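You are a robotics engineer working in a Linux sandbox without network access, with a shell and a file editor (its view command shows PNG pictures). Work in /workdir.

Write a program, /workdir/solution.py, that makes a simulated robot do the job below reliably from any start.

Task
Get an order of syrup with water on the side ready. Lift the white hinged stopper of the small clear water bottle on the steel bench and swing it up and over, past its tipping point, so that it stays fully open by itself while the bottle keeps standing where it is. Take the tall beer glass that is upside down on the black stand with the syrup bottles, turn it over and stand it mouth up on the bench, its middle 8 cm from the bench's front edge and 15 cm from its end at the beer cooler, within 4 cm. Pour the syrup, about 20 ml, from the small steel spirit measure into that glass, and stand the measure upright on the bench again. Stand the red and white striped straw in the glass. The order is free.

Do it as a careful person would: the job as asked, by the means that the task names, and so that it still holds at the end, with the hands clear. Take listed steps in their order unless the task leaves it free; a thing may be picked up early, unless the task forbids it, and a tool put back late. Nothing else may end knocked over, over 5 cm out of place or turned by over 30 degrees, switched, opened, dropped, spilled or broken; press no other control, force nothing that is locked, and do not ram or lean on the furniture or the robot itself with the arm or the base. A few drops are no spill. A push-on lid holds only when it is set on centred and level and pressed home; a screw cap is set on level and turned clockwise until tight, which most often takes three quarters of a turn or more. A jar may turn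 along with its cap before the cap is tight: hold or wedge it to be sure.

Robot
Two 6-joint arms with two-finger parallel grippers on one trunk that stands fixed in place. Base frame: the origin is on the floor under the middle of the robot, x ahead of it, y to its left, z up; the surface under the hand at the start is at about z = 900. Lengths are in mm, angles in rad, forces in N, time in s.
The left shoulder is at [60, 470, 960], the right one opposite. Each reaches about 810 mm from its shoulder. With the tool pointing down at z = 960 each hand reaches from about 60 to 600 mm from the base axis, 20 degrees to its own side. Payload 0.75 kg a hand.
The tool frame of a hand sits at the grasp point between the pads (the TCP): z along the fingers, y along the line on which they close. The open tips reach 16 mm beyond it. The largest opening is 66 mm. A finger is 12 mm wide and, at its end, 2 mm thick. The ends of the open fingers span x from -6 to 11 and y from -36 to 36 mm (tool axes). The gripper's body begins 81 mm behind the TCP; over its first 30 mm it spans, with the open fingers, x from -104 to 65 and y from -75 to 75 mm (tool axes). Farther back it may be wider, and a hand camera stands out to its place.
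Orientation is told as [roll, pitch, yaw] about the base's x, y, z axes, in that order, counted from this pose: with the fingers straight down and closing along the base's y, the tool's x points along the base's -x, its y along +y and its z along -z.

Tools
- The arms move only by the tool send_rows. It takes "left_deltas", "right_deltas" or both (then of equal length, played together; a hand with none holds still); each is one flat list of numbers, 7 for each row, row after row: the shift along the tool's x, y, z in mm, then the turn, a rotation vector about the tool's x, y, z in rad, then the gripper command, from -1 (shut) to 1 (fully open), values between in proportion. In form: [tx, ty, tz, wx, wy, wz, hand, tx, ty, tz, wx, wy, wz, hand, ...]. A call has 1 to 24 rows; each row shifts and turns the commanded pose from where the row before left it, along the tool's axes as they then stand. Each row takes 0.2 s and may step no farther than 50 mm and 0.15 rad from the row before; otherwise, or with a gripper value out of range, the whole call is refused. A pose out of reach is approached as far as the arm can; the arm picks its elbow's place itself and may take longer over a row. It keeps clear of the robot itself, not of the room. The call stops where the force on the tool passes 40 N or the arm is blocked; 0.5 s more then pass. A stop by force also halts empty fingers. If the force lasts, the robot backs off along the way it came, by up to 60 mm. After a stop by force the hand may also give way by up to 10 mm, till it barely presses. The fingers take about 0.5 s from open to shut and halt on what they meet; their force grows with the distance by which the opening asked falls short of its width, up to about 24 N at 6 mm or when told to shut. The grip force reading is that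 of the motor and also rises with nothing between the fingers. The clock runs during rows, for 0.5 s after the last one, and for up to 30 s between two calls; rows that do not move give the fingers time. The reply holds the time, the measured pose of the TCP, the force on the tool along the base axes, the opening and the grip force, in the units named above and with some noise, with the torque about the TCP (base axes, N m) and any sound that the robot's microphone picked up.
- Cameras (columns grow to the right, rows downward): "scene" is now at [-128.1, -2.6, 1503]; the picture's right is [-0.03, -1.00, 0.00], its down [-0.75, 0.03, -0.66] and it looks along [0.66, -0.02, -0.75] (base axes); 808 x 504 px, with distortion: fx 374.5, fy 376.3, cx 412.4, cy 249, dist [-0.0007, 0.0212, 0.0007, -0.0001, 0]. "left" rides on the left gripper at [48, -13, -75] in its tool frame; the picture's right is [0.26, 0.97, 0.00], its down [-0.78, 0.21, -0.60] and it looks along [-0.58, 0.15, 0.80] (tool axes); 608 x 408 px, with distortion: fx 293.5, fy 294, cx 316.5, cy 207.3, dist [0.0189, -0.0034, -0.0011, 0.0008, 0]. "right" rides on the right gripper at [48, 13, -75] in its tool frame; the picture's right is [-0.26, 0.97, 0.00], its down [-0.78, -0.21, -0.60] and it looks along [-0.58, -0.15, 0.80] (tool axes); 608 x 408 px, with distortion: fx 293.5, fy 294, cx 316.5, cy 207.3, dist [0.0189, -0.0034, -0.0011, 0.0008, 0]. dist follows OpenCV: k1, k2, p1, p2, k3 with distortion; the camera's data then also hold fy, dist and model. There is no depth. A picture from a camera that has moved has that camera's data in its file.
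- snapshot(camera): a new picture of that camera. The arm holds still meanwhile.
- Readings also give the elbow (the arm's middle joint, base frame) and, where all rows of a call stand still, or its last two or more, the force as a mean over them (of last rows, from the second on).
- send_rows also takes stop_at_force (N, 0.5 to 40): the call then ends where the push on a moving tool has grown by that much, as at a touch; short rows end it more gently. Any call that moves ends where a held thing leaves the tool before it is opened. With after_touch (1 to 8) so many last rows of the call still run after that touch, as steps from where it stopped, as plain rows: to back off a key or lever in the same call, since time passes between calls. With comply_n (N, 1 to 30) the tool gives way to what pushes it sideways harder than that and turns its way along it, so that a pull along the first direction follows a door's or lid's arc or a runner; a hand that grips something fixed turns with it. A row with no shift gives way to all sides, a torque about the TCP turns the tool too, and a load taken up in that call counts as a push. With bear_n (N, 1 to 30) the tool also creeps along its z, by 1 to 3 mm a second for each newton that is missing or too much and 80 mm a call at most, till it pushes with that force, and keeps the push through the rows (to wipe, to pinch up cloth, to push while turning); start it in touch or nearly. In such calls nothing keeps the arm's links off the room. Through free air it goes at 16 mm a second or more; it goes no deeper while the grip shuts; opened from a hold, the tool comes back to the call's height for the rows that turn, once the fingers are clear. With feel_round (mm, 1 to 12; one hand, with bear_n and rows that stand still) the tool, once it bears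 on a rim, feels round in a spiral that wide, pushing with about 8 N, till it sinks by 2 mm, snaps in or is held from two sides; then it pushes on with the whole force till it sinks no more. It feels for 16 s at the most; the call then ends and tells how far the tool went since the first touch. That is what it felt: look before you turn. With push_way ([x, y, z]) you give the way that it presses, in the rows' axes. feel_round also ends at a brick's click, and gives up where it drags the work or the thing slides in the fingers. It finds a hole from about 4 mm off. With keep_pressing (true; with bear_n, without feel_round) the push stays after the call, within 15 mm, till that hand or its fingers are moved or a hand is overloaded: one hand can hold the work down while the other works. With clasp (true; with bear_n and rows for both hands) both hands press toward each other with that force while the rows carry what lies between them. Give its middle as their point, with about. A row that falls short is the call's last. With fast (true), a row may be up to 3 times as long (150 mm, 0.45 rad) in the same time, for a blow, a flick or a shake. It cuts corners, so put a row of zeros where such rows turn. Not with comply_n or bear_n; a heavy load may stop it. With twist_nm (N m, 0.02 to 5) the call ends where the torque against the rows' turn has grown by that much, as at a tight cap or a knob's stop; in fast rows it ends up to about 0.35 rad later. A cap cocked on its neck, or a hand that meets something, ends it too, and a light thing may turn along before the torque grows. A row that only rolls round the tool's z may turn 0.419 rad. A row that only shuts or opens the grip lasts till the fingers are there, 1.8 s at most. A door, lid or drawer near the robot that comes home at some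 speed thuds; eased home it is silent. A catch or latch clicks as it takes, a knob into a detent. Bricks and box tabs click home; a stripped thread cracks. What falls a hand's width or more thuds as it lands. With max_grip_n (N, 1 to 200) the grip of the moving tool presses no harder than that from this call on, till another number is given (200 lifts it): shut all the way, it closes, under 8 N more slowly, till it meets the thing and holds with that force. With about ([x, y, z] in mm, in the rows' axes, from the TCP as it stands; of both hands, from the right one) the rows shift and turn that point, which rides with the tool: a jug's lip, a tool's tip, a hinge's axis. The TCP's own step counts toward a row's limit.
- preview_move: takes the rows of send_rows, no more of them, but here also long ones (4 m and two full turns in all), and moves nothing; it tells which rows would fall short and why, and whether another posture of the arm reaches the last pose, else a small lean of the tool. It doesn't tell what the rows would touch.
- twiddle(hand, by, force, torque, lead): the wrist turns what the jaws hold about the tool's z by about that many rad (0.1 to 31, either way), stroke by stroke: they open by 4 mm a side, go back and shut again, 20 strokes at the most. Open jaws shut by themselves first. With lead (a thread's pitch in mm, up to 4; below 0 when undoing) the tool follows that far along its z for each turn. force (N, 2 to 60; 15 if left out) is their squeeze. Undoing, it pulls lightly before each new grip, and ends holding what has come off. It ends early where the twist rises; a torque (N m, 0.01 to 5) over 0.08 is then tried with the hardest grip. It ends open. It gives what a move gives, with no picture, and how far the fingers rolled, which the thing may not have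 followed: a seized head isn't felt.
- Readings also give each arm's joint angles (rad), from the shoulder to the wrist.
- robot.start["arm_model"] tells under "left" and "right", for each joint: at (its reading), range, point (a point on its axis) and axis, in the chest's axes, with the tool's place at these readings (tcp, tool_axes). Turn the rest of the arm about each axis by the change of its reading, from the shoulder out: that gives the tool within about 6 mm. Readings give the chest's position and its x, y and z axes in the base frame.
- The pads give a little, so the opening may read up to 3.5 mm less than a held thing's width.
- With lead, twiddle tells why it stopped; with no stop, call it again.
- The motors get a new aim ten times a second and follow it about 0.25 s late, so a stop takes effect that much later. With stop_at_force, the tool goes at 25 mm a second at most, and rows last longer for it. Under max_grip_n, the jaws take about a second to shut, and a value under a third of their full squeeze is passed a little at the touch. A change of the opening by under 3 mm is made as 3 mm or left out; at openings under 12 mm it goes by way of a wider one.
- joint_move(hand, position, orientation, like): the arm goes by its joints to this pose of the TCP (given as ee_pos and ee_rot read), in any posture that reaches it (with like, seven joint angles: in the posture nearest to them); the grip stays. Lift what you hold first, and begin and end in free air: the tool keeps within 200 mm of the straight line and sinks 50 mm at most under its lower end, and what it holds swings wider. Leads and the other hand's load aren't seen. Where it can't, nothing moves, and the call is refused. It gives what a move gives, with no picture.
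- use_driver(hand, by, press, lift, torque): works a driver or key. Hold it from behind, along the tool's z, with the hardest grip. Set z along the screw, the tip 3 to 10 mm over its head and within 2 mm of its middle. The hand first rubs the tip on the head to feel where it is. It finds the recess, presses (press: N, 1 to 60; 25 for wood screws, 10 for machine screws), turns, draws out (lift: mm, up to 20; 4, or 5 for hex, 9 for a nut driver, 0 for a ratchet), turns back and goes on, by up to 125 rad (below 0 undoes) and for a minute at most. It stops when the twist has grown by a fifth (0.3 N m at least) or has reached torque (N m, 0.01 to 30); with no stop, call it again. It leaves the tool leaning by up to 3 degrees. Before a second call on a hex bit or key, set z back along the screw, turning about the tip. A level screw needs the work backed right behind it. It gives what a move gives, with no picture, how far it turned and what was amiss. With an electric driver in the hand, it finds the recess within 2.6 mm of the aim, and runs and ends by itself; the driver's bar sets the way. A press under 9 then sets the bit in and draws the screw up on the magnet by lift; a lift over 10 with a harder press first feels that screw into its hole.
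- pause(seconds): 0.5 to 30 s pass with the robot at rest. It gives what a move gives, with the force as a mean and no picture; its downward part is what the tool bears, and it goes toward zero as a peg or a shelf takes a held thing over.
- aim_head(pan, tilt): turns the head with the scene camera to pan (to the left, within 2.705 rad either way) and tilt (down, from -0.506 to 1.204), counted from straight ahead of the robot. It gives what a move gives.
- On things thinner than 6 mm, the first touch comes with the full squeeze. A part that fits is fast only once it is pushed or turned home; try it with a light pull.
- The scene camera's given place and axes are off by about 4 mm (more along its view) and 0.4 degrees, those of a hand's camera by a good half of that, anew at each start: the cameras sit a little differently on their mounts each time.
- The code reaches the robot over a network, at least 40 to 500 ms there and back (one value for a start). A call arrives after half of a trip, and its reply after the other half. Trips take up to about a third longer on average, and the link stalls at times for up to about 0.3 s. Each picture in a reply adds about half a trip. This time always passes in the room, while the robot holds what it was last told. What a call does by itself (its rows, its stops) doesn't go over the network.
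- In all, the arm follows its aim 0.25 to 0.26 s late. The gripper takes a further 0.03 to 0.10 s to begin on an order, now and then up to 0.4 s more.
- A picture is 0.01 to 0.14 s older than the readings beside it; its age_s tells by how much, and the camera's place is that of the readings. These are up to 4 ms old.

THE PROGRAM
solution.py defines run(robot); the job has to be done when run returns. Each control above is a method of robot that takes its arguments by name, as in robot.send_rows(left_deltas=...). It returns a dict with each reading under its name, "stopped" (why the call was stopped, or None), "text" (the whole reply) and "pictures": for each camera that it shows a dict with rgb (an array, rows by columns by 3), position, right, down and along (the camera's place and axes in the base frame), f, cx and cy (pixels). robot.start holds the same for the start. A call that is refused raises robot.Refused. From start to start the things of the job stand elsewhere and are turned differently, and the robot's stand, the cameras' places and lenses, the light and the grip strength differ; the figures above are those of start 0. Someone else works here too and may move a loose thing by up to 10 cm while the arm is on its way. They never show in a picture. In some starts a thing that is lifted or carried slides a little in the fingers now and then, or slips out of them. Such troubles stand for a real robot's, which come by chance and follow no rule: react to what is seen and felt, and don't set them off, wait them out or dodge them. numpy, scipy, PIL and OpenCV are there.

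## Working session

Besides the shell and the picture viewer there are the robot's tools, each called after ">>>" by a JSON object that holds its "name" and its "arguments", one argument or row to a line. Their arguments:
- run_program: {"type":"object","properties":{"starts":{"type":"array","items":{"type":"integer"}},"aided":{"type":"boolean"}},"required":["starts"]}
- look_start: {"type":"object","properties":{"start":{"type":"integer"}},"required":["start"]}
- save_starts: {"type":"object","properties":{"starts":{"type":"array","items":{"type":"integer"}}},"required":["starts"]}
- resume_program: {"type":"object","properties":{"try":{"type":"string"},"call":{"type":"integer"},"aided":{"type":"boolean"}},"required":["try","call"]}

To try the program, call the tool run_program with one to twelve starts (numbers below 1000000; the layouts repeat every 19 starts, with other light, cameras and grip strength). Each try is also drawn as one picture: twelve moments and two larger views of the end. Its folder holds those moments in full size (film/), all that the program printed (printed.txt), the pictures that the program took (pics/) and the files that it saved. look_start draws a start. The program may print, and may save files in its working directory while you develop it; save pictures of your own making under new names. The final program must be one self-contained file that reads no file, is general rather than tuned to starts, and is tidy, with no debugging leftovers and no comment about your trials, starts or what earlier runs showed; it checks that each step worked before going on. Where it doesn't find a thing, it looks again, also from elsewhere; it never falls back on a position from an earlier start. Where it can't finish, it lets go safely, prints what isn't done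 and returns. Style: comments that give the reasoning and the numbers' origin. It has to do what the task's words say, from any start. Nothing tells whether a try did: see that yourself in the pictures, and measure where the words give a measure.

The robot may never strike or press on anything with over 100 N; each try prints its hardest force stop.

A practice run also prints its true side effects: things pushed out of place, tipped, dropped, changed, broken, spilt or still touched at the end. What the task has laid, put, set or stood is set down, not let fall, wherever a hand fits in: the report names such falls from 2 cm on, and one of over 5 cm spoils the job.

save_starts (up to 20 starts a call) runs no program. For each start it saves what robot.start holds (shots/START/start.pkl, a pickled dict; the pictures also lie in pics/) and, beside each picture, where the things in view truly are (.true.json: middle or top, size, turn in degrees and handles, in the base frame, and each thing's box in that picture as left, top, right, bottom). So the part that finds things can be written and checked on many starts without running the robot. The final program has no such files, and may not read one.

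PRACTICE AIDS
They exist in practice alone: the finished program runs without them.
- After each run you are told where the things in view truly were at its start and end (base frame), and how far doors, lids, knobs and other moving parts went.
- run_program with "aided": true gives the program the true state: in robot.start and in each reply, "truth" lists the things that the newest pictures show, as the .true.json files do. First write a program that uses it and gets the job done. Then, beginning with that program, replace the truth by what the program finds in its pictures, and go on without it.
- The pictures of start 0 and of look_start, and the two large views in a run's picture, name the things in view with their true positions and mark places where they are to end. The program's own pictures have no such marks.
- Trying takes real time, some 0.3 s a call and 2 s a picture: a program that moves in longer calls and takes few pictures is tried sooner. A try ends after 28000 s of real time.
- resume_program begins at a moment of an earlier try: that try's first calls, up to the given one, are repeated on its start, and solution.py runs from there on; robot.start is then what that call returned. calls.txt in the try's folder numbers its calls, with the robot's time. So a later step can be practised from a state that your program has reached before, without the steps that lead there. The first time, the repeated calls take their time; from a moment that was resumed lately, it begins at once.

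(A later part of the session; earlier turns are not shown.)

```bash
cd /workdir/dev; cat parts/a_base.py parts/b_arm.py
```

```text
"""Gets an order of syrup with water on the side ready (lengths in mm, base frame)."""
import copy
import warnings

import cv2
import numpy as np
from scipy.ndimage import maximum_filter, uniform_filter1d
from scipy.optimize import least_squares, minimize
from scipy.spatial.distance import cdist
from scipy.spatial.transform import Rotation

TOP = 900.0                                # height of the bench and of the black stand
EX, EY, UP = np.eye(3)
FINGERS_DOWN = np.diag([-1.0, 1.0, -1.0])  # the tool's axes at roll = pitch = yaw = 0
FULL_GAP = 66.0


class Trouble(Exception):
    """A step can't go on as planned."""


def unit(v):
    return v / np.linalg.norm(v, axis=-1, keepdims=True)


def cross(a, b):
    """Cross products along the last axis; several times faster than numpy's for short lists."""
    return a[..., [1, 2, 0]] * b[..., [2, 0, 1]] - a[..., [2, 0, 1]] * b[..., [1, 2, 0]]


def turn(vector):
    """Rotation matrix of a rotation vector."""
    return cv2.Rodrigues(np.array(vector, float))[0]


def turn_of(matrix):
    return Rotation.from_matrix(matrix).as_rotvec()


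def squared(matrix):
    """The rotation nearest to a matrix of rounded axes."""
    u, _, vt = np.linalg.svd(matrix)
    return u @ vt


def heading(yaw):
    return np.array([np.cos(np.radians(yaw)), np.sin(np.radians(yaw)), 0.0])


def aim(yaw, down, roll=0.0):
    """Tool axes for fingers that point toward yaw and so far down (degrees).

    At roll 0 the jaws close level and the hand's camera is underneath; at 180 it is on top.
    """
    yaw, down, roll = np.radians([yaw, down - 90.0, roll])
    return turn(yaw * UP) @ turn(down * EY) @ FINGERS_DOWN @ turn(roll * UP)


def angle_between(a, b):
    return np.degrees(np.arccos(np.clip(unit(a) @ unit(b), -1.0, 1.0)))


class View:
    """A picture with its camera. The calibration keeps place and axes up to date."""

    def __init__(self, name, picture):
        self.name, self.rgb = name, np.asarray(picture["rgb"])
        self.told_place = np.array(picture["position"], float)
        self.told_axes = squared(np.array([picture[k] for k in ("right", "down", "along")], float).T)
        self.place, self.axes = self.told_place, self.told_axes
        self.focal = np.array([picture["f"], picture.get("fy", picture["f"])], float)
        self.centre = np.array([picture["cx"], picture["cy"]], float)
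        self.dist = np.array(picture.get("dist", np.zeros(5)), float)
        # On a log scale, contrasts don't depend on the brightness of the light.
        self.grey = np.log(cv2.cvtColor(self.rgb, cv2.COLOR_RGB2GRAY).astype(np.float32) + 10)
        self.free = np.ones(self.grey.shape, np.uint8)  # 0 where the robot hides the room
        self.free[:3] = self.free[-3:] = self.free[:, :3] = self.free[:, -3:] = 0
        self.joints, self.fields = None, {}

    def pixels(self, points):
        local = (np.asarray(points, float) - self.place) @ self.axes
        depth = np.maximum(local[..., 2], 1e-3)
        x, y = np.clip(local[..., 0] / depth, -2, 2), np.clip(local[..., 1] / depth, -2, 2)
        k1, k2, p1, p2, k3 = self.dist
        r = x * x + y * y
        gain = 1 + r * (k1 + r * (k2 + r * k3))
        return np.stack([x * gain + 2 * p1 * x * y + p2 * (r + 2 * x * x),
                         y * gain + 2 * p2 * x * y + p1 * (r + 2 * y * y)], -1) * self.focal + self.centre

    def rays(self, pixels):
        plain = (np.asarray(pixels, float) - self.centre) / self.focal
        xy = cv2.undistortPoints(plain.reshape(-1, 1, 2), np.eye(3), self.dist)[:, 0]
        return unit(np.c_[xy, np.ones(len(xy))]) @ self.axes.T

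    def sample(self, image, points):
        """Values of an image of this view at a grid of points in the room."""
        uv = self.pixels(points).astype(np.float32)
        return cv2.remap(image, uv[..., 0], uv[..., 1], cv2.INTER_LINEAR)

    def hide(self, points, margin=4):
        """Marks the outline of a convex part of the robot as hiding the room."""
        points = points[(points - self.place) @ self.axes[:, 2] > 3]
        if len(points) >= 3:
            hull = cv2.convexHull(np.rint(self.pixels(points)).astype(np.int32))
            cv2.fillConvexPoly(self.free, hull, 0)
            cv2.polylines(self.free, [hull], True, 0, 2 * margin + 1)


def at_height(place, rays, z):
    """Where rays from a place meet the level z."""
    return place + rays * ((z - place[..., 2]) / rays[..., 2])[..., None]


def level_grid(x0, x1, y0, y1, step, z=TOP):
    x, y = np.meshgrid(np.arange(x0, x1, step), np.arange(y0, y1, step), indexing="ij")
    return np.stack([x, y, np.full(x.shape, z)], -1)


# --- The arm -------------------------------------------------------------------------------

REAL_JOINTS = [0, 1, 3, 4, 5, 6]  # the third of the seven readings is a dummy
# From commanded against read joint angles: friction makes a joint trail by PLAY on either side
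# of where gravity leaves it (SAG). Each is a fixed part and a part per metre of the hand's lever.
PLAY = np.array([[3.0, 2.0, 8.0, 3.0, 4.0, 4.0], [0, 37, 0, 0, 0, 0]]) / 1000
SAG = np.array([[0.0, -6.0, 6.0, 0.0, 0.0, 0.0], [0, 57, 0, 52, 27, 0]]) / 1000
# The hand's shape in tool axes, from the task's figures and from pictures of one hand taken by
# the other. A finger is a V frame, given as sections (z, x from, x to, inner y, outer y).
FINGER = [(16, -4, 10, 0, 3), (0, -10, 15, 1, 8), (-20, -19, 23, 2, 14),
          (-40, -27, 30, 3, 21), (-60, -30, 31, 3, 24)]
HAND_BLOCKS = [((-31, 31), (-75, 75), (-97, -66)),       # rail
               ((31, 65), (-28, 28), (-92, -64)),        # camera
               ((-110, -62), (-23, 23), (-138, -92)),    # bracket opposite the camera
               ((-62, 26), (-22, 22), (-138, -100))]     # motor


def block_points(block):
    """Points no more than 22 mm apart on the faces of a box."""
    sides = [np.linspace(a, b, int(np.ceil((b - a) / 22)) + 1) for a, b in block]
    points = np.stack(np.meshgrid(*sides), -1).reshape(-1, 3)
    return points[np.isin(points, np.ravel(block)).any(1)]


def finger_points(gap, side):
    return np.array([[x, side * (gap / 2 + y), z] for z, *s in FINGER for x in s[:2] for y in s[2:]], float)


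HAND_POINTS = np.vstack([block_points(block) for block in HAND_BLOCKS])
NO_LOAD = np.zeros((0, 4))


def levers(tcp, tool, points, axes):
    """The lever in metres about each joint of the hand's weight, which lies 100 behind the TCP."""
    return cross(tcp - 100 * tool[:, 2] - points, axes)[:, 2] / 1000


class Arm:
    """One arm. Its joints and poses are the true ones: the readings, corrected by errors.

    errors holds the six joints' offsets, the foot's shift (x, y, z) and lean (about x, y), and
    how far the second to fifth joint flex for each metre of the hand's lever.
    """

    def __init__(self, robot, side):
        self.robot, self.side = robot, side
        model, chest = robot.start["arm_model"][side], np.array(robot.start["chest position"])
        self.model_at, self.limits, points, axes = (
            np.array(model[key], float)[REAL_JOINTS] for key in ("at", "range", "point", "axis"))
        self.model_points, self.model_axes = points + chest, unit(axes)
        self.model_tcp, self.model_tool = model["tcp"] + chest, squared(np.array(model["tool_axes"]).T)
        view = View(side, robot.start["pictures"][side])
        self.mount_place = self.model_tool.T @ (view.place - self.model_tcp)
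        self.mount_axes = self.model_tool.T @ view.axes
        self.errors = np.zeros(15)
        self.way, self.bias = np.zeros(6), np.zeros((2, 6))  # each joint's last direction; see follow
        self.command, self.grip = self.model_at.copy(), 1.0
        self.load = NO_LOAD  # balls (centre in tool axes, radius) that fill what is held
        self.trail = []      # the joints passed since the fingers last took something
        self.read(robot.start)
        self.ideal = copy.copy(self)  # the arm as its controller takes it to be

    def read(self, reply):
        self.reading = np.array(reply[self.side + "_joint angles"], float)[REAL_JOINTS]
        self.gap = reply[self.side + "_finger_gap"]

    @property
    def offset(self):
        return self.errors[:6]

    @property
    def joints(self):
        return self.reading + self.offset

    def chain(self, joints, errors=None):
        """The TCP, the tool's axes, and each joint's point and axis."""
        rotation, shift, points, axes = np.eye(3), np.zeros(3), np.empty((6, 3)), np.empty((6, 3))
        for i, angle in enumerate(joints - self.model_at):
            points[i], axes[i] = rotation @ self.model_points[i] + shift, rotation @ self.model_axes[i]
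            rotation = rotation @ turn(self.model_axes[i] * angle)
            shift = points[i] - rotation @ self.model_points[i]
        errors = self.errors if errors is None else errors
        tcp, tool = rotation @ self.model_tcp + shift, rotation @ self.model_tool
        spins = axes * (np.r_[0, errors[11:], 0] * levers(tcp, tool, points, axes))[:, None]
        spins[0] = errors[9], errors[10], 0
        return tcp + errors[6:9] + cross(spins, tcp - points).sum(0), turn(spins.sum(0)) @ tool, points, axes

    def pose(self, joints=None):
        return self.chain(self.joints if joints is None else joints)[:2]

    def solve(self, place, tool, near):
        """The joints for a pose, in the posture of near; None if it is out of reach."""
        joints = np.array(near, float)
        for _ in range(30):
            tcp, now, points, axes = self.chain(joints)
            error = np.r_[(place - tcp) / 300, turn_of(tool @ now.T)]  # 300 mm count as 1 rad
            if np.abs(error).max() < 1e-4:
                return joints
            jacobian = np.r_[cross(axes, tcp - points).T / 300, axes.T]
            step = jacobian.T @ np.linalg.solve(jacobian @ jacobian.T + 1e-5 * np.eye(6), error)
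            joints += step * min(1.0, 0.6 / np.abs(step).max())
        return None

    def within_limits(self, joints, margin=0.04):
        motor = joints - self.offset
        return bool(np.all((motor > self.limits[:, 0] + margin) & (motor < self.limits[:, 1] - margin)))

    def postures(self, place, tool):
        """The joints for a pose with the elbow up, for either bend of the wrist."""
        wrist = place - 200 * tool[:, 2] - self.model_points[1]  # the wrist is 200 behind the TCP
        if np.linalg.norm(wrist) > 595:  # upper arm 306 and forearm 300, not quite straight
            return []
        waist = np.arctan2(wrist[1], wrist[0]) * self.model_axes[0, 2]
        joints = self.solve(place, tool, [waist, 0.0, 1.6, 0.5, 0.8, 0.0])
        if joints is None or joints[2] < 0.1:
            return []
        both = [(j + np.pi) % (2 * np.pi) - np.pi
                for j in (joints, joints * [1, 1, 1, 1, -1, 1] + [0, 0, 0, np.pi, 0, np.pi])]
        both = [self.solve(place, tool, j) for j in both]
        return [j for j in both if j is not None and self.within_limits(j)]

    def track(self, poses, near):
        """The joints along poses; None where one is out of reach or the wrist would flip."""
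        path = []
        for place, tool in poses:
            joints = self.solve(place, tool, near)
            if joints is None or not self.within_limits(joints) or abs(joints[4]) < 0.12 \
                    or joints[4] * near[4] < 0 or joints[2] < 0.35:
                return None
            path.append(joints)
            near = joints
        return path

    def balls(self, joints, gap, load=None, fingers=True):
        """Points with radii that outline the arm, its hand and its load."""
        tcp, tool, points, _ = self.chain(joints)
        hand = np.vstack([HAND_POINTS] + [finger_points(gap, side) for side in (-1, 1) if fingers])
        local = np.vstack([np.c_[hand, np.zeros(len(hand))], [[0, 0, -150, 36], [0, 0, -190, 40]],
                           self.load if load is None else load])
        shoulder, elbow, wrist = points[1], points[2], points[4]
        share = np.linspace(0, 1, 9)[:, None]
        links = np.vstack([np.c_[wrist + (elbow - wrist) * share, [40] * 4 + [30] * 5],
                           np.c_[elbow + (shoulder - elbow) * share[:6], [38] * 6]])
        return np.vstack([np.c_[tcp + local[:, :3] @ tool.T, local[:, 3]], links])

    def hull(self):
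        """A few large balls that cover the arm as it stands."""
        tcp, tool = self.pose()
        hand = np.array([(0, 0, -15, 30 + self.gap / 4), (0, -45, -78, 46), (0, 45, -78, 46), (45, 0, -78, 34),
                         (-85, 0, -115, 40), (-20, 0, -120, 48)])
        return np.vstack([np.c_[tcp + hand[:, :3] @ tool.T, hand[:, 3]], self.balls(self.joints, 0)[-15:]])

    def _rows(self, commands):
        """Rows that lead the command through these motor angles, cut to the length allowed."""
        rows, (place, tool) = [], self.ideal.pose(self.command)
        for command in commands:
            goal, goal_tool = self.ideal.pose(command)
            spin = turn_of(tool.T @ goal_tool)
            count = int(max(np.linalg.norm(goal - place) / 48, np.linalg.norm(spin) / 0.145)) + 1
            shift = (goal - place) / count
            for _ in range(count):
                rows.append([*(tool.T @ shift), *(spin / count), self.grip])
                tool = tool @ turn(spin / count)
            place, tool, self.command = goal, goal_tool, command
        return np.array(rows)

    def _command_for(self, joints):
        """The motor angles to ask for, so that the arm comes to rest at these joints."""
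        factors = np.array([np.ones(6), levers(*self.chain(joints))])
        sag, play = (SAG * factors).sum(0), (PLAY * np.abs(factors)).sum(0)
        bias = (self.bias[0] * (1 - self.way) + self.bias[1] * (1 + self.way)) / 2
        return joints - self.offset - sag - bias + play * self.way

    def _send(self, rows, **options):
        for first in range(0, len(rows), 24):
            reply = self.robot.send_rows(
                **{self.side + "_deltas": rows[first:first + 24].ravel().tolist()}, **options)
            self.read(reply)
            if reply["stopped"]:
                self.jump(self.joints)
                raise Trouble(f"the {self.side} arm was stopped: {reply['stopped']}")

    def jump(self, joints):
        """A move by the joints. Rows are relative; this also tells where the command now stands."""
        self.way = np.zeros(6)
        command = self._command_for(joints)
        place, tool = self.ideal.pose(command)
        with warnings.catch_warnings():
            warnings.simplefilter("ignore")  # a level hand has no unique angles; any will do
            angles = Rotation.from_matrix(tool @ FINGERS_DOWN).as_euler("xyz")
        reply = self.robot.joint_move(hand=self.side, position=place.tolist(), orientation=angles.tolist(),
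                                      like=np.insert(command, 2, 0.0).tolist())
        self.read(reply)
        self.command = command
        self.trail.append(joints)
        if reply["stopped"] or np.abs(self.joints - joints).max() > 0.5:
            self.command = self._command_for(self.joints)
            raise Trouble(f"the {self.side} arm didn't reach its posture: {reply['stopped']}")

    def follow(self, path, learn=1.0):
        """Plays joint vectors, one a row, with friction and sag fed forward.

        What a joint still lacks at the end is learnt as a bias for its direction, and half of
        it for the other. Nothing must be learnt where the hand may bear on something.
        """
        commands, before, start = [], self.joints, self.reading
        for joints in path:
            self.way = np.clip(self.way + (joints - before) / 0.002, -1, 1)
            commands.append(self._command_for(joints))
            before = joints
        self._send(self._rows(commands))
        self.trail += path[5:-1:6] + path[-1:]
        lack = np.clip(self.joints - path[-1], -0.03, 0.03)
        lack *= learn * ((np.abs(self.reading - start) > 0.004) | (np.abs(lack) > 0.0025))
        self.bias += lack * (0.75 + 0.25 * np.array([-self.way, self.way]))

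    def line(self, place, tool=None, speed=100.0, spin=0.5, learn=1.0):
        """Goes straight to a pose, easing in and out; speeds are peaks, per second."""
        start = self.pose()
        self.sweep(eased(start, (place, start[1] if tool is None else tool), speed, spin), learn)

    def sweep(self, poses, learn=1.0):
        """Passes through poses that lie 0.2 s apart."""
        path = self.track(poses, self.joints)
        if path is None:
            raise Trouble(f"the {self.side} arm has no way to {np.round(poses[-1][0])}")
        self.follow(path, learn)

    def go(self, place, tool=None, speed=100.0, spin=0.5, within=1.5):
        """A straight move, then small ones until the hand is within so many mm."""
        tool = self.pose()[1] if tool is None else tool
        for _ in range(5):
            self.line(place, tool, speed, spin)
            tcp, now = self.pose()
            if np.linalg.norm(tcp - place) < within and np.linalg.norm(turn_of(now.T @ tool)) < 0.01 * within:
                return
            speed, spin = min(speed, 30.0), min(spin, 0.2)

    def touch_down(self, place, tool, beyond):
        """Lowers the hand to where it should bear on the bench, and on until it stays behind."""
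        self.go(place + 14 * UP, tool, 50)
        self.line(place + 7 * UP, tool, 20)  # learns how the joints trail on the way down
        for depth in np.arange(4.0, beyond + 4, 4):
            self.line(place - depth * UP, tool, 15, learn=0)
            lag = self.pose()[0][2] - place[2] + depth
            print('   touch', depth, round(lag, 2), self.pose()[0] - place, self.robot.last[self.side + '_force'])  #D
            if lag > 3.5:  # in free air it is under 2
                self.line(place + (lag - depth - 1) * UP, tool, 15, learn=0)
                return True
        return False

    def swing(self, goal):
        """Goes straight in joint space."""
        start = self.joints
        count = int(np.max(np.abs(goal - start) / [0.07, 0.07, 0.09, 0.12, 0.1, 0.14]) * 1.5) + 2
        path = [start + (goal - start) * share for share in ease(count)]
        if min(abs(joints[4]) for joints in [start] + path) > 0.25:
            return self.follow(path, 0.4)  # at speed, much of what is lacking is chance
        # With the wrist nearly straight, tool poses don't tell the posture: go by the joints,
        # in short legs so that the way stays the one that was checked.
        legs = int(np.max(np.abs(goal - start) / [0.6, 0.6, 0.6, 1.3, 0.9, 1.8])) + 1
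        for leg in range(1, legs + 1):
            joints = start + (goal - start) * leg / legs
            if abs(joints[4]) < 0.12:
                joints[4] = np.copysign(0.12, goal[4])
            self.jump(joints)

    def set_gap(self, gap, force=200.0, wait=1):
        """Opens or shuts the fingers; returns the opening that they came to."""
        self.grip = float(np.clip(2 * gap / FULL_GAP - 1, -1, 1))
        self._send(np.array([[0.0] * 6 + [self.grip]] * wait), max_grip_n=force)
        return self.gap

    def rest(self, seconds=0.5):
        self.read(self.robot.pause(seconds=seconds))


def ease(count):
    share = np.arange(1, count + 1) / count
    return share * share * (3 - 2 * share)


def between(start, goal, shares):
    spin = turn_of(goal[1] @ start[1].T)
    return [(start[0] + (goal[0] - start[0]) * share, turn(spin * share) @ start[1]) for share in shares]


def eased(start, goal, speed, spin):
    """Poses 0.2 s apart from start to goal. The easing peaks at 1.5 times the mean speed."""
    seconds = 1.5 * max(np.linalg.norm(goal[0] - start[0]) / speed,
                        np.linalg.norm(turn_of(goal[1] @ start[1].T)) / spin)
    return between(start, goal, ease(max(2, int(np.ceil(seconds / 0.2)))))
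```

```bash
cd /workdir/dev; cat parts/c_calib.py parts/d_find.py parts/d_round.py
```

```text
# --- Calibration ---------------------------------------------------------------------------

CELL = 1.5  # mm a pixel in the views of the bench from above


def scratches(view, grid, reach, corner):
    """The fine texture of the bench as seen from above, and where it can be seen."""
    seen = (view.sample(view.free, grid) > 0) & (np.linalg.norm(grid - view.place, axis=-1) < reach)
    seen &= (grid[..., 0] > corner[0] + 6) & (grid[..., 1] < corner[1] - 2)  # the gleam of the edges wanders
    seen = cv2.erode(seen.astype(np.uint8), np.ones((7, 7), np.uint8))
    grey = view.sample(view.grey, grid)
    # Scratches are 2 mm wide and 2 % brighter than the steel; stronger edges mustn't outweigh them.
    fine = cv2.GaussianBlur(grey, (0, 0), 1.0) - cv2.GaussianBlur(grey, (0, 0), 3.5)
    return np.tanh(fine / 0.02) * seen, seen


class Calibration:
    """Finds the joints' offsets and the cameras' mounts by matching the bench's scratches.

    The readings are off by degrees, but by constant joint offsets. A scratch that the scene
    camera and a hand's camera both see must lie at one place on the bench, and a few pictures
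    from unlike postures then fix all offsets and mounts to about a millimetre.
    """

    # Expected size of each unknown, from the task's figures: the scene camera's shift and turn,
    # then for each arm its errors and its camera's shift and turn.
    ARM_SPREAD = np.r_[[0.012] * 3, [0.06] * 3, [1.5] * 3, [0.006] * 2, [0.012, 0.02, 0.06, 0.06]]
    SPREAD = np.r_[4, 4, 10, [0.007] * 3, np.tile(np.r_[ARM_SPREAD, 2, 2, 5, [0.004] * 3], 2)]

    def __init__(self, arms, scene, corner):
        self.arms, self.scene, self.corner = arms, scene, corner
        self.values, self.matches = np.zeros(len(self.SPREAD)), []

    def share(self, name, values):
        return values[6:27] if name == "left" else values[27:]

    def camera(self, view, values):
        if view.name == "scene":
            return view.told_place + view.told_axes @ values[:3], view.told_axes @ turn(values[3:6])
        arm, own = self.arms[view.name], self.share(view.name, values)
        tcp, tool = arm.chain(view.joints + own[:6], own[:15])[:2]
        return tcp + tool @ (arm.mount_place + arm.mount_axes @ own[15:18]), tool @ arm.mount_axes @ turn(own[18:])

    def correct(self, view):
        view.place, view.axes = self.camera(view, self.values)
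        return view

    def _compare(self, view, grid, reference, search, half=16):
        """For patches of 5 cm, their likeness to the scene picture at each shift."""
        # Beyond three camera heights the bench is seen at too flat an angle.
        texture, seen = scratches(view, grid, 3.2 * (view.place[2] - TOP), self.corner)
        points, likeness, edge = [], [], half + search
        for i in range(edge, grid.shape[0] - edge, half):
            for j in range(edge, grid.shape[1] - edge, half):
                if reference[i, j] != 0 and seen[i - half:i + half + 1, j - half:j + half + 1].mean() > 0.75:
                    points.append(grid[i, j])
                    likeness.append(cv2.matchTemplate(
                        reference[i - edge:i + edge + 1, j - edge:j + edge + 1],
                        texture[i - half:i + half + 1, j - half:j + half + 1], cv2.TM_CCOEFF_NORMED))
        return np.array(points), np.array(likeness)

    def _guesses(self, view, grid, reference, search=40):
        """Turns of the hand to try: none, then those up to 8 degrees that most patches agree on.

        They are about the wrist, since its joints have the largest offsets.
        """
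        yield view.place, view.axes
        points, likeness = self._compare(view, grid, reference, search)
        if len(points) < 12:
            return
        likeness = np.maximum(maximum_filter(likeness, (1, 5, 5)), 0) ** 2
        pick = np.linspace(0, len(points) - 1, min(len(points), 120)).astype(int)
        steps = np.radians(np.arange(-8.4, 8.5, 0.7))
        turns = np.stack(np.meshgrid(steps, steps, steps), -1).reshape(-1, 3)
        spins = Rotation.from_rotvec(turns).as_matrix()
        wrist = self.arms[view.name].chain(view.joints)[2][4]
        places = wrist + spins @ (view.place - wrist)
        rays = np.einsum("tij,pj->tpi", spins, points[pick] - view.place)
        shifts = at_height(places[:, None], rays, TOP) - points[pick]
        cells = np.rint(shifts[..., :2] / CELL).astype(int) + search
        inside = ((cells >= 0) & (cells <= 2 * search)).all(-1)
        cells = np.clip(cells, 0, 2 * search)
        votes = (likeness[pick, cells[..., 0], cells[..., 1]] * inside).sum(1)
        for _ in range(8):
            best = votes.argmax()
            yield places[best], spins[best] @ view.axes
            votes[np.median(np.linalg.norm(shifts - shifts[best], axis=-1), axis=1) < 9] = 0

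    def _peaks(self, view, grid, reference, search):
        """Rays of the view, the scene picture's points that they match, and each match's weights."""
        rays, targets, weights = [], [], []
        patches = list(zip(*self._compare(view, grid, reference, search)))
        for point, likeness in patches:
            i, j = np.unravel_index(likeness.argmax(), likeness.shape)
            if likeness[i, j] < 0.4 or min(i, j) == 0 or max(i, j) == 2 * search:
                continue
            m = likeness[i - 1:i + 2, j - 1:j + 2]
            mixed = (m[0, 2] + m[2, 0] - m[0, 0] - m[2, 2]) / 4
            bend = np.array([[2 * m[1, 1] - m[0, 1] - m[2, 1], mixed], [mixed, 2 * m[1, 1] - m[1, 0] - m[1, 2]]])
            sharpness, directions = np.linalg.eigh(bend)  # a lone scratch tells nothing along itself
            if sharpness[0] > 0.005:
                fine = np.clip(np.linalg.solve(bend, [m[2, 1] - m[0, 1], m[1, 2] - m[1, 0]]) / 2, -1, 1)
                rays.append(view.axes.T @ (point - view.place))
                targets.append(point + np.r_[(np.array([i, j]) - search + fine) * CELL, 0])
                weights.append((directions * np.sqrt(sharpness / 0.15)).T * m[1, 1])
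        return np.array(rays), np.array(targets), np.array(weights), len(patches)

    @staticmethod
    def _misses(place, axes, rays, targets, weights):
        return np.einsum("pij,pj->pi", weights, (at_height(place, rays @ axes.T, TOP) - targets)[:, :2])

    def _match(self, view, guess, grid, reference):
        """The matches that agree on one pose of the camera, starting from a guess; None if too few do."""
        trial = copy.copy(view)
        trial.place, trial.axes = guess
        for search in (8, 8, 6, 3):
            rays, targets, weights, patches = self._peaks(trial, grid, reference, search)
            if len(rays) < 12:
                return None
            fit = least_squares(  # matches are good to 0.4 mm; the camera's place is known to 15
                lambda v: np.r_[self._misses(trial.place + v[3:], turn(v[:3]) @ trial.axes, rays, targets,
                                             weights).ravel() / 0.4, (trial.place + v[3:] - view.place) / 15],
                np.zeros(6), loss="cauchy", x_scale=[0.01] * 3 + [3.0] * 3, max_nfev=30)
            trial.place, trial.axes = trial.place + fit.x[3:], turn(fit.x[:3]) @ trial.axes
        good = np.linalg.norm(self._misses(trial.place, trial.axes, rays, targets, weights), axis=1) < 0.8
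        print('      match', view.name, good.sum(), len(good), patches)  #D
        # At the right pose a quarter of all patches agree; a wrong one may still fit a twentieth.
        if good.sum() < max(20, 0.11 * patches, 0.6 * len(good)):
            return None
        return view, rays[good], (targets[good] - self.scene.place) @ self.scene.axes, weights[good]

    def add(self, view):
        """Takes a hand's picture into the calibration, if it shows enough of the bench."""
        x, y = self.corner[:2]
        grid = level_grid(x - 80, x + 560, y - 1150, y + 80, CELL)
        reference = scratches(self.scene, grid, 1300, self.corner)[0]
        for guess in self._guesses(self.correct(view), grid, reference):
            match = self._match(view, guess, grid, reference)
            if match:
                self.matches.append(match)
                self._adjust()
                return True
        return False

    def count(self, name):
        return sum(view.name == name for view, *_ in self.matches)

    def _adjust(self):
        def residuals(values):
            place, axes = self.camera(self.scene, values)
            parts = [values / self.SPREAD]
            for view, rays, scene_rays, weights in self.matches:
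                targets = at_height(place, scene_rays @ axes.T, TOP)
                misses = self._misses(*self.camera(view, values), rays, targets, weights).ravel()
                # A picture's matches share their errors, so it counts as 20 of them at most.
                # The soft limit at 1 mm keeps a falsely matched picture from winning.
                parts.append(misses / (1 + misses ** 2) ** 0.25 / 0.4 / np.sqrt(max(1, len(rays) / 20)))
            return np.concatenate(parts)

        self.values = least_squares(residuals, self.values, x_scale=self.SPREAD, max_nfev=15, ftol=1e-4).x
        self.correct(self.scene)
        for name, arm in self.arms.items():
            arm.errors = self.share(name, self.values)[:15].copy()


# --- Finding things ------------------------------------------------------------------------

def strong_peaks(values):
    return np.flatnonzero((values >= 0.4 * values.max()) & (values == maximum_filter(values, 15)))


def find_corner(scene):
    """The bench's front corner at the cooler, from its two edges as seen from above."""
    grid = level_grid(120, 800, -500, 560, 1.0)
    xs, ys = grid[:, 0, 0], grid[0, :, 1]
    grey = cv2.GaussianBlur(scene.sample(scene.grey, grid), (0, 0), 1.5)
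    # Coming from the right, the end is the first long step from light steel to dark. Medians
    # along an edge ignore whatever stands on it or crosses it.
    step = np.median(-np.gradient(grey, axis=1)[(xs > 380) & (xs < 650)], axis=0) * (ys > 50)
    end = strong_peaks(step)[0]
    # The front edge gleams. The drawers' edges below it run the same way, but seem nearer.
    profile = np.median(grey[:, max(0, end - 420):end - 10], axis=1)
    ridge = (2 * profile - np.roll(profile, 6) - np.roll(profile, -6)) * ((xs > 130) & (xs < 520))
    front = strong_peaks(ridge)[-1]
    if step[end] < 0.02 or ridge[front] < 0.06:
        return None
    return np.array([xs[front], ys[end], TOP])


def edge_field(view, blur):
    """For each pixel, cosine and sine of twice its edge's direction, times the edge's clarity.

    Glass and steel look lighter or darker than what is behind them, so only the direction counts.
    """
    if blur not in view.fields:
        gy, gx = np.gradient(cv2.GaussianBlur(view.grey, (0, 0), 0.8))
        power = gx * gx + gy * gy
        # The median is the picture's grain; an edge of a few times that counts nearly in full.
        power += 4 * np.median(power[view.free > 0]) + 1e-5
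        field = cv2.GaussianBlur(np.dstack([gx * gx - gy * gy, 2 * gx * gy]) / power[..., None], (0, 0), blur)
        view.fields[blur] = np.dstack([field * view.free[..., None], view.free]).astype(np.float32)
    return view.fields[blur]


def edge_support(view, points, tangents, blur):
    """How well edges run along the tangents at these points (-1 to 1), and whether they are in view."""
    uv = view.pixels(points)
    du, dv = np.moveaxis(view.pixels(points + tangents) - uv, -1, 0)
    uv = uv.astype(np.float32)
    cosine, sine, seen = np.moveaxis(cv2.remap(edge_field(view, blur), uv[..., 0], uv[..., 1], cv2.INTER_LINEAR), -1, 0)
    return (cosine * (dv * dv - du * du) - sine * 2 * du * dv) / (du * du + dv * dv + 1e-9), seen


def best_place(score, places):
    """Of places 3 mm apart on a level, the best by score(places, rough), refined to 0.4 mm."""
    rough, found = score(places, True), []
    for _ in range(4):
        best = places[rough.argmax()]
        rough[np.linalg.norm(places - best, axis=1) < 9] = -1
        for cell in (1.5, 0.4):
            near = best + level_grid(-3 * cell, 3.1 * cell, -3 * cell, 3.1 * cell, cell, 0.0).reshape(-1, 3)
            fine = score(near, False)
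            best = near[fine.argmax()]
        found.append((best, fine.max()))
    return max(found, key=lambda pair: pair[1])


def climb(score, start, steps):
    """The values near start with the highest score, and that score."""
    simplex = np.vstack([start, start + np.diag(steps)])
    fit = minimize(lambda values: -score(values), start, method="Nelder-Mead",
                   options={"initial_simplex": simplex, "xatol": 0.05, "fatol": 1e-3})
    return fit.x, -fit.fun


class Round:
    """A round thing: its profile and the rings that show on it, both as (height, radius).

    It is held at the height grip, and the fingers' opening then lies within gaps. Fine rings show
    only from close by.
    """

    def __init__(self, name, profile, grip, gaps, rings=(), fine_rings=()):
        self.name, self.grip, self.gaps, self.rings, self.fine_rings = name, grip, gaps, rings, fine_rings
        self.heights, self.radii = np.array(profile, float).T
        self.height = self.heights[-1]

    def radius(self, height):
        return np.interp(height, self.heights, self.radii)

    def outline(self, feet, axis, eye, step, close):
        """Points and tangents of the outline for each of the feet, and which of them can be seen."""
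        sight = eye - feet
        rise = sight @ axis
        toward = sight - rise[:, None] * axis
        distance = np.linalg.norm(toward, axis=1)[:, None]
        toward = toward / distance
        aside = cross(axis, toward)

        def outward(angles):
            return np.cos(angles)[..., None] * toward[:, None] + np.sin(angles)[..., None] * aside[:, None]

        h = np.arange(self.heights[0] + step / 2, self.height, step)
        r, slope = self.radius(h), (self.radius(h + 1) - self.radius(h - 1)) / 2
        cosine = (r + slope * (rise[:, None] - h)) / distance  # where the line of sight grazes the wall
        parts = []
        for side in (-1, 1):
            out = outward(side * np.arccos(np.clip(cosine, -1, 1)))
            parts.append((h[:, None] * axis + r[:, None] * out, axis + slope[:, None] * out, np.abs(cosine) < 0.9))
        for height, radius in self.rings + self.fine_rings * close:
            # From close by, reflections streak the walls lengthwise, so the rings count for more.
            count = int((220 if close else 5 * radius) / step)
            angles = np.linspace(-np.pi, np.pi, count, endpoint=False) + 0 * distance
            out = outward(angles)
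            whole = rise > height if height else rise < 0  # from behind, only its near half shows
            whole &= (height, radius) in self.rings
            parts.append((height * axis + radius * out, cross(axis, out), whole[:, None] | (np.abs(angles) < 1.6)))
        points, tangents, shown = (np.concatenate(part, 1) for part in zip(*parts))
        return feet[:, None] + points, tangents, shown

    def scores(self, views, feet, axis, blur, step=3.0, close=False):
        """The mean edge support of the outline over the views, for each of the feet."""
        total, count = np.zeros(len(feet)), np.zeros(len(feet))
        for view in views:
            for first in range(0, len(feet), 4000):
                some = slice(first, first + 4000)
                points, tangents, shown = self.outline(feet[some], axis, view.place, step, close)
                support, seen = edge_support(view, points, tangents, blur)
                total[some] += (support * shown).sum(1) / shown.sum(1)
                count[some] += (seen * shown).sum(1) / shown.sum(1)
        return total / np.maximum(count, 0.6 * min(len(views), 4))  # a glimpse of a part isn't a sighting

    def find(self, views, feet, axis=UP):
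        return best_place(lambda some, rough: self.scores(views, some, axis, *((1.2, 7.0) if rough else (0.7,))), feet)

    def refine(self, view, foot, axis):
        """The foot within 10 of this one, in all three directions, that fits a close picture best.

        A hand's camera sits fast on the hand, so this is true to the fingers in any posture.
        """
        sight = unit(foot + self.height / 2 * axis - view.place)
        aside = unit(cross(sight, axis))
        frame = np.array([1.5 * sight, aside, cross(sight, aside)])  # depth shows least
        for blur, cell, count in ((2.0, 1.25, 17), (1.0, 0.5, 7)):
            feet = foot + (np.indices((count,) * 3).reshape(3, -1).T - count // 2) * cell @ frame
            scores = self.scores([view], feet, axis, blur, close=True)
            foot = feet[scores.argmax()]
        return foot, scores.max()

    def in_hand(self, view, pose, foot, axis):
        """Its foot and axis in tool axes, near these, from a picture by the hand that holds it.

        Between flat pads it can shift along x and z and turn about y. Some shifts and turns
        together look much alike, so each mm and each degree of change has to earn 0.003.
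        """
        (tcp, tool), held = pose, foot + self.grip * axis

        def placed(shifts, angle):
            now = turn(np.radians(angle) * EY) @ axis
            return held + shifts - self.grip * now, now

        def merits(shifts, angle, blur):
            feet, now = placed(shifts, angle)
            return (self.scores([view], tcp + feet @ tool.T, tool @ now, blur, close=True)
                    - 0.003 * (np.linalg.norm(shifts, axis=1) + abs(angle)))

        grid = np.array([(x, 0, z) for x in range(-20, 21) for z in range(-14, 15, 2)], float)
        rough = [(found.max(), *grid[found.argmax()], angle)
                 for angle in np.arange(-39, 40, 3.0) for found in [merits(grid, angle, 2.0)]]
        fits = [climb(lambda v: merits(v[None, :3], v[3], 1.0)[0] - 0.02 * v[1] ** 2, start[1:], [0.5, 0.5, 1.5, 2])
                for start in sorted(rough)[-5:]]
        best = max(fits, key=lambda fit: fit[1])[0]
        return placed(best[:3] * [1, 0, 1], best[3])

    def load(self, foot, axis):
        """Points on the thing, as balls, from its foot and axis in tool axes."""
        heights = np.linspace(0, self.height, int(self.height / 20) + 1)
        out = unit(cross(axis, EY))
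        return np.array([[*(foot + h * axis + self.radius(h) * (turn(axis * angle) @ out)), 0]
                         for h in heights for angle in np.arange(8) * np.pi / 4])


# Measured in close pictures. The glass is held where it is slim and straight, near its centre of
# mass; its rings are the foot, the floor and the mouth. The measure is held by its waist.
GLASS_FLOOR = 12.0
GLASS = Round("glass", [(0, 25.3), (15, 24.3), (35, 23.3), (55, 23.7), (73, 25.3), (88, 26.8), (105, 28.4),
                        (120, 29.5), (140, 29), (158, 27.5)], grip=58.0, gaps=(41, 55),
              rings=((0, 24), (GLASS_FLOOR, 22.6), (158, 27.5)))
MEASURE = Round("measure", [(0, 18.8), (36.5, 8.6), (88, 21.5)], grip=36.5, gaps=(14, 32),
                rings=((0, 18.8), (88, 21.4)), fine_rings=((36.2, 8.7), (85.2, 20.7)))
```

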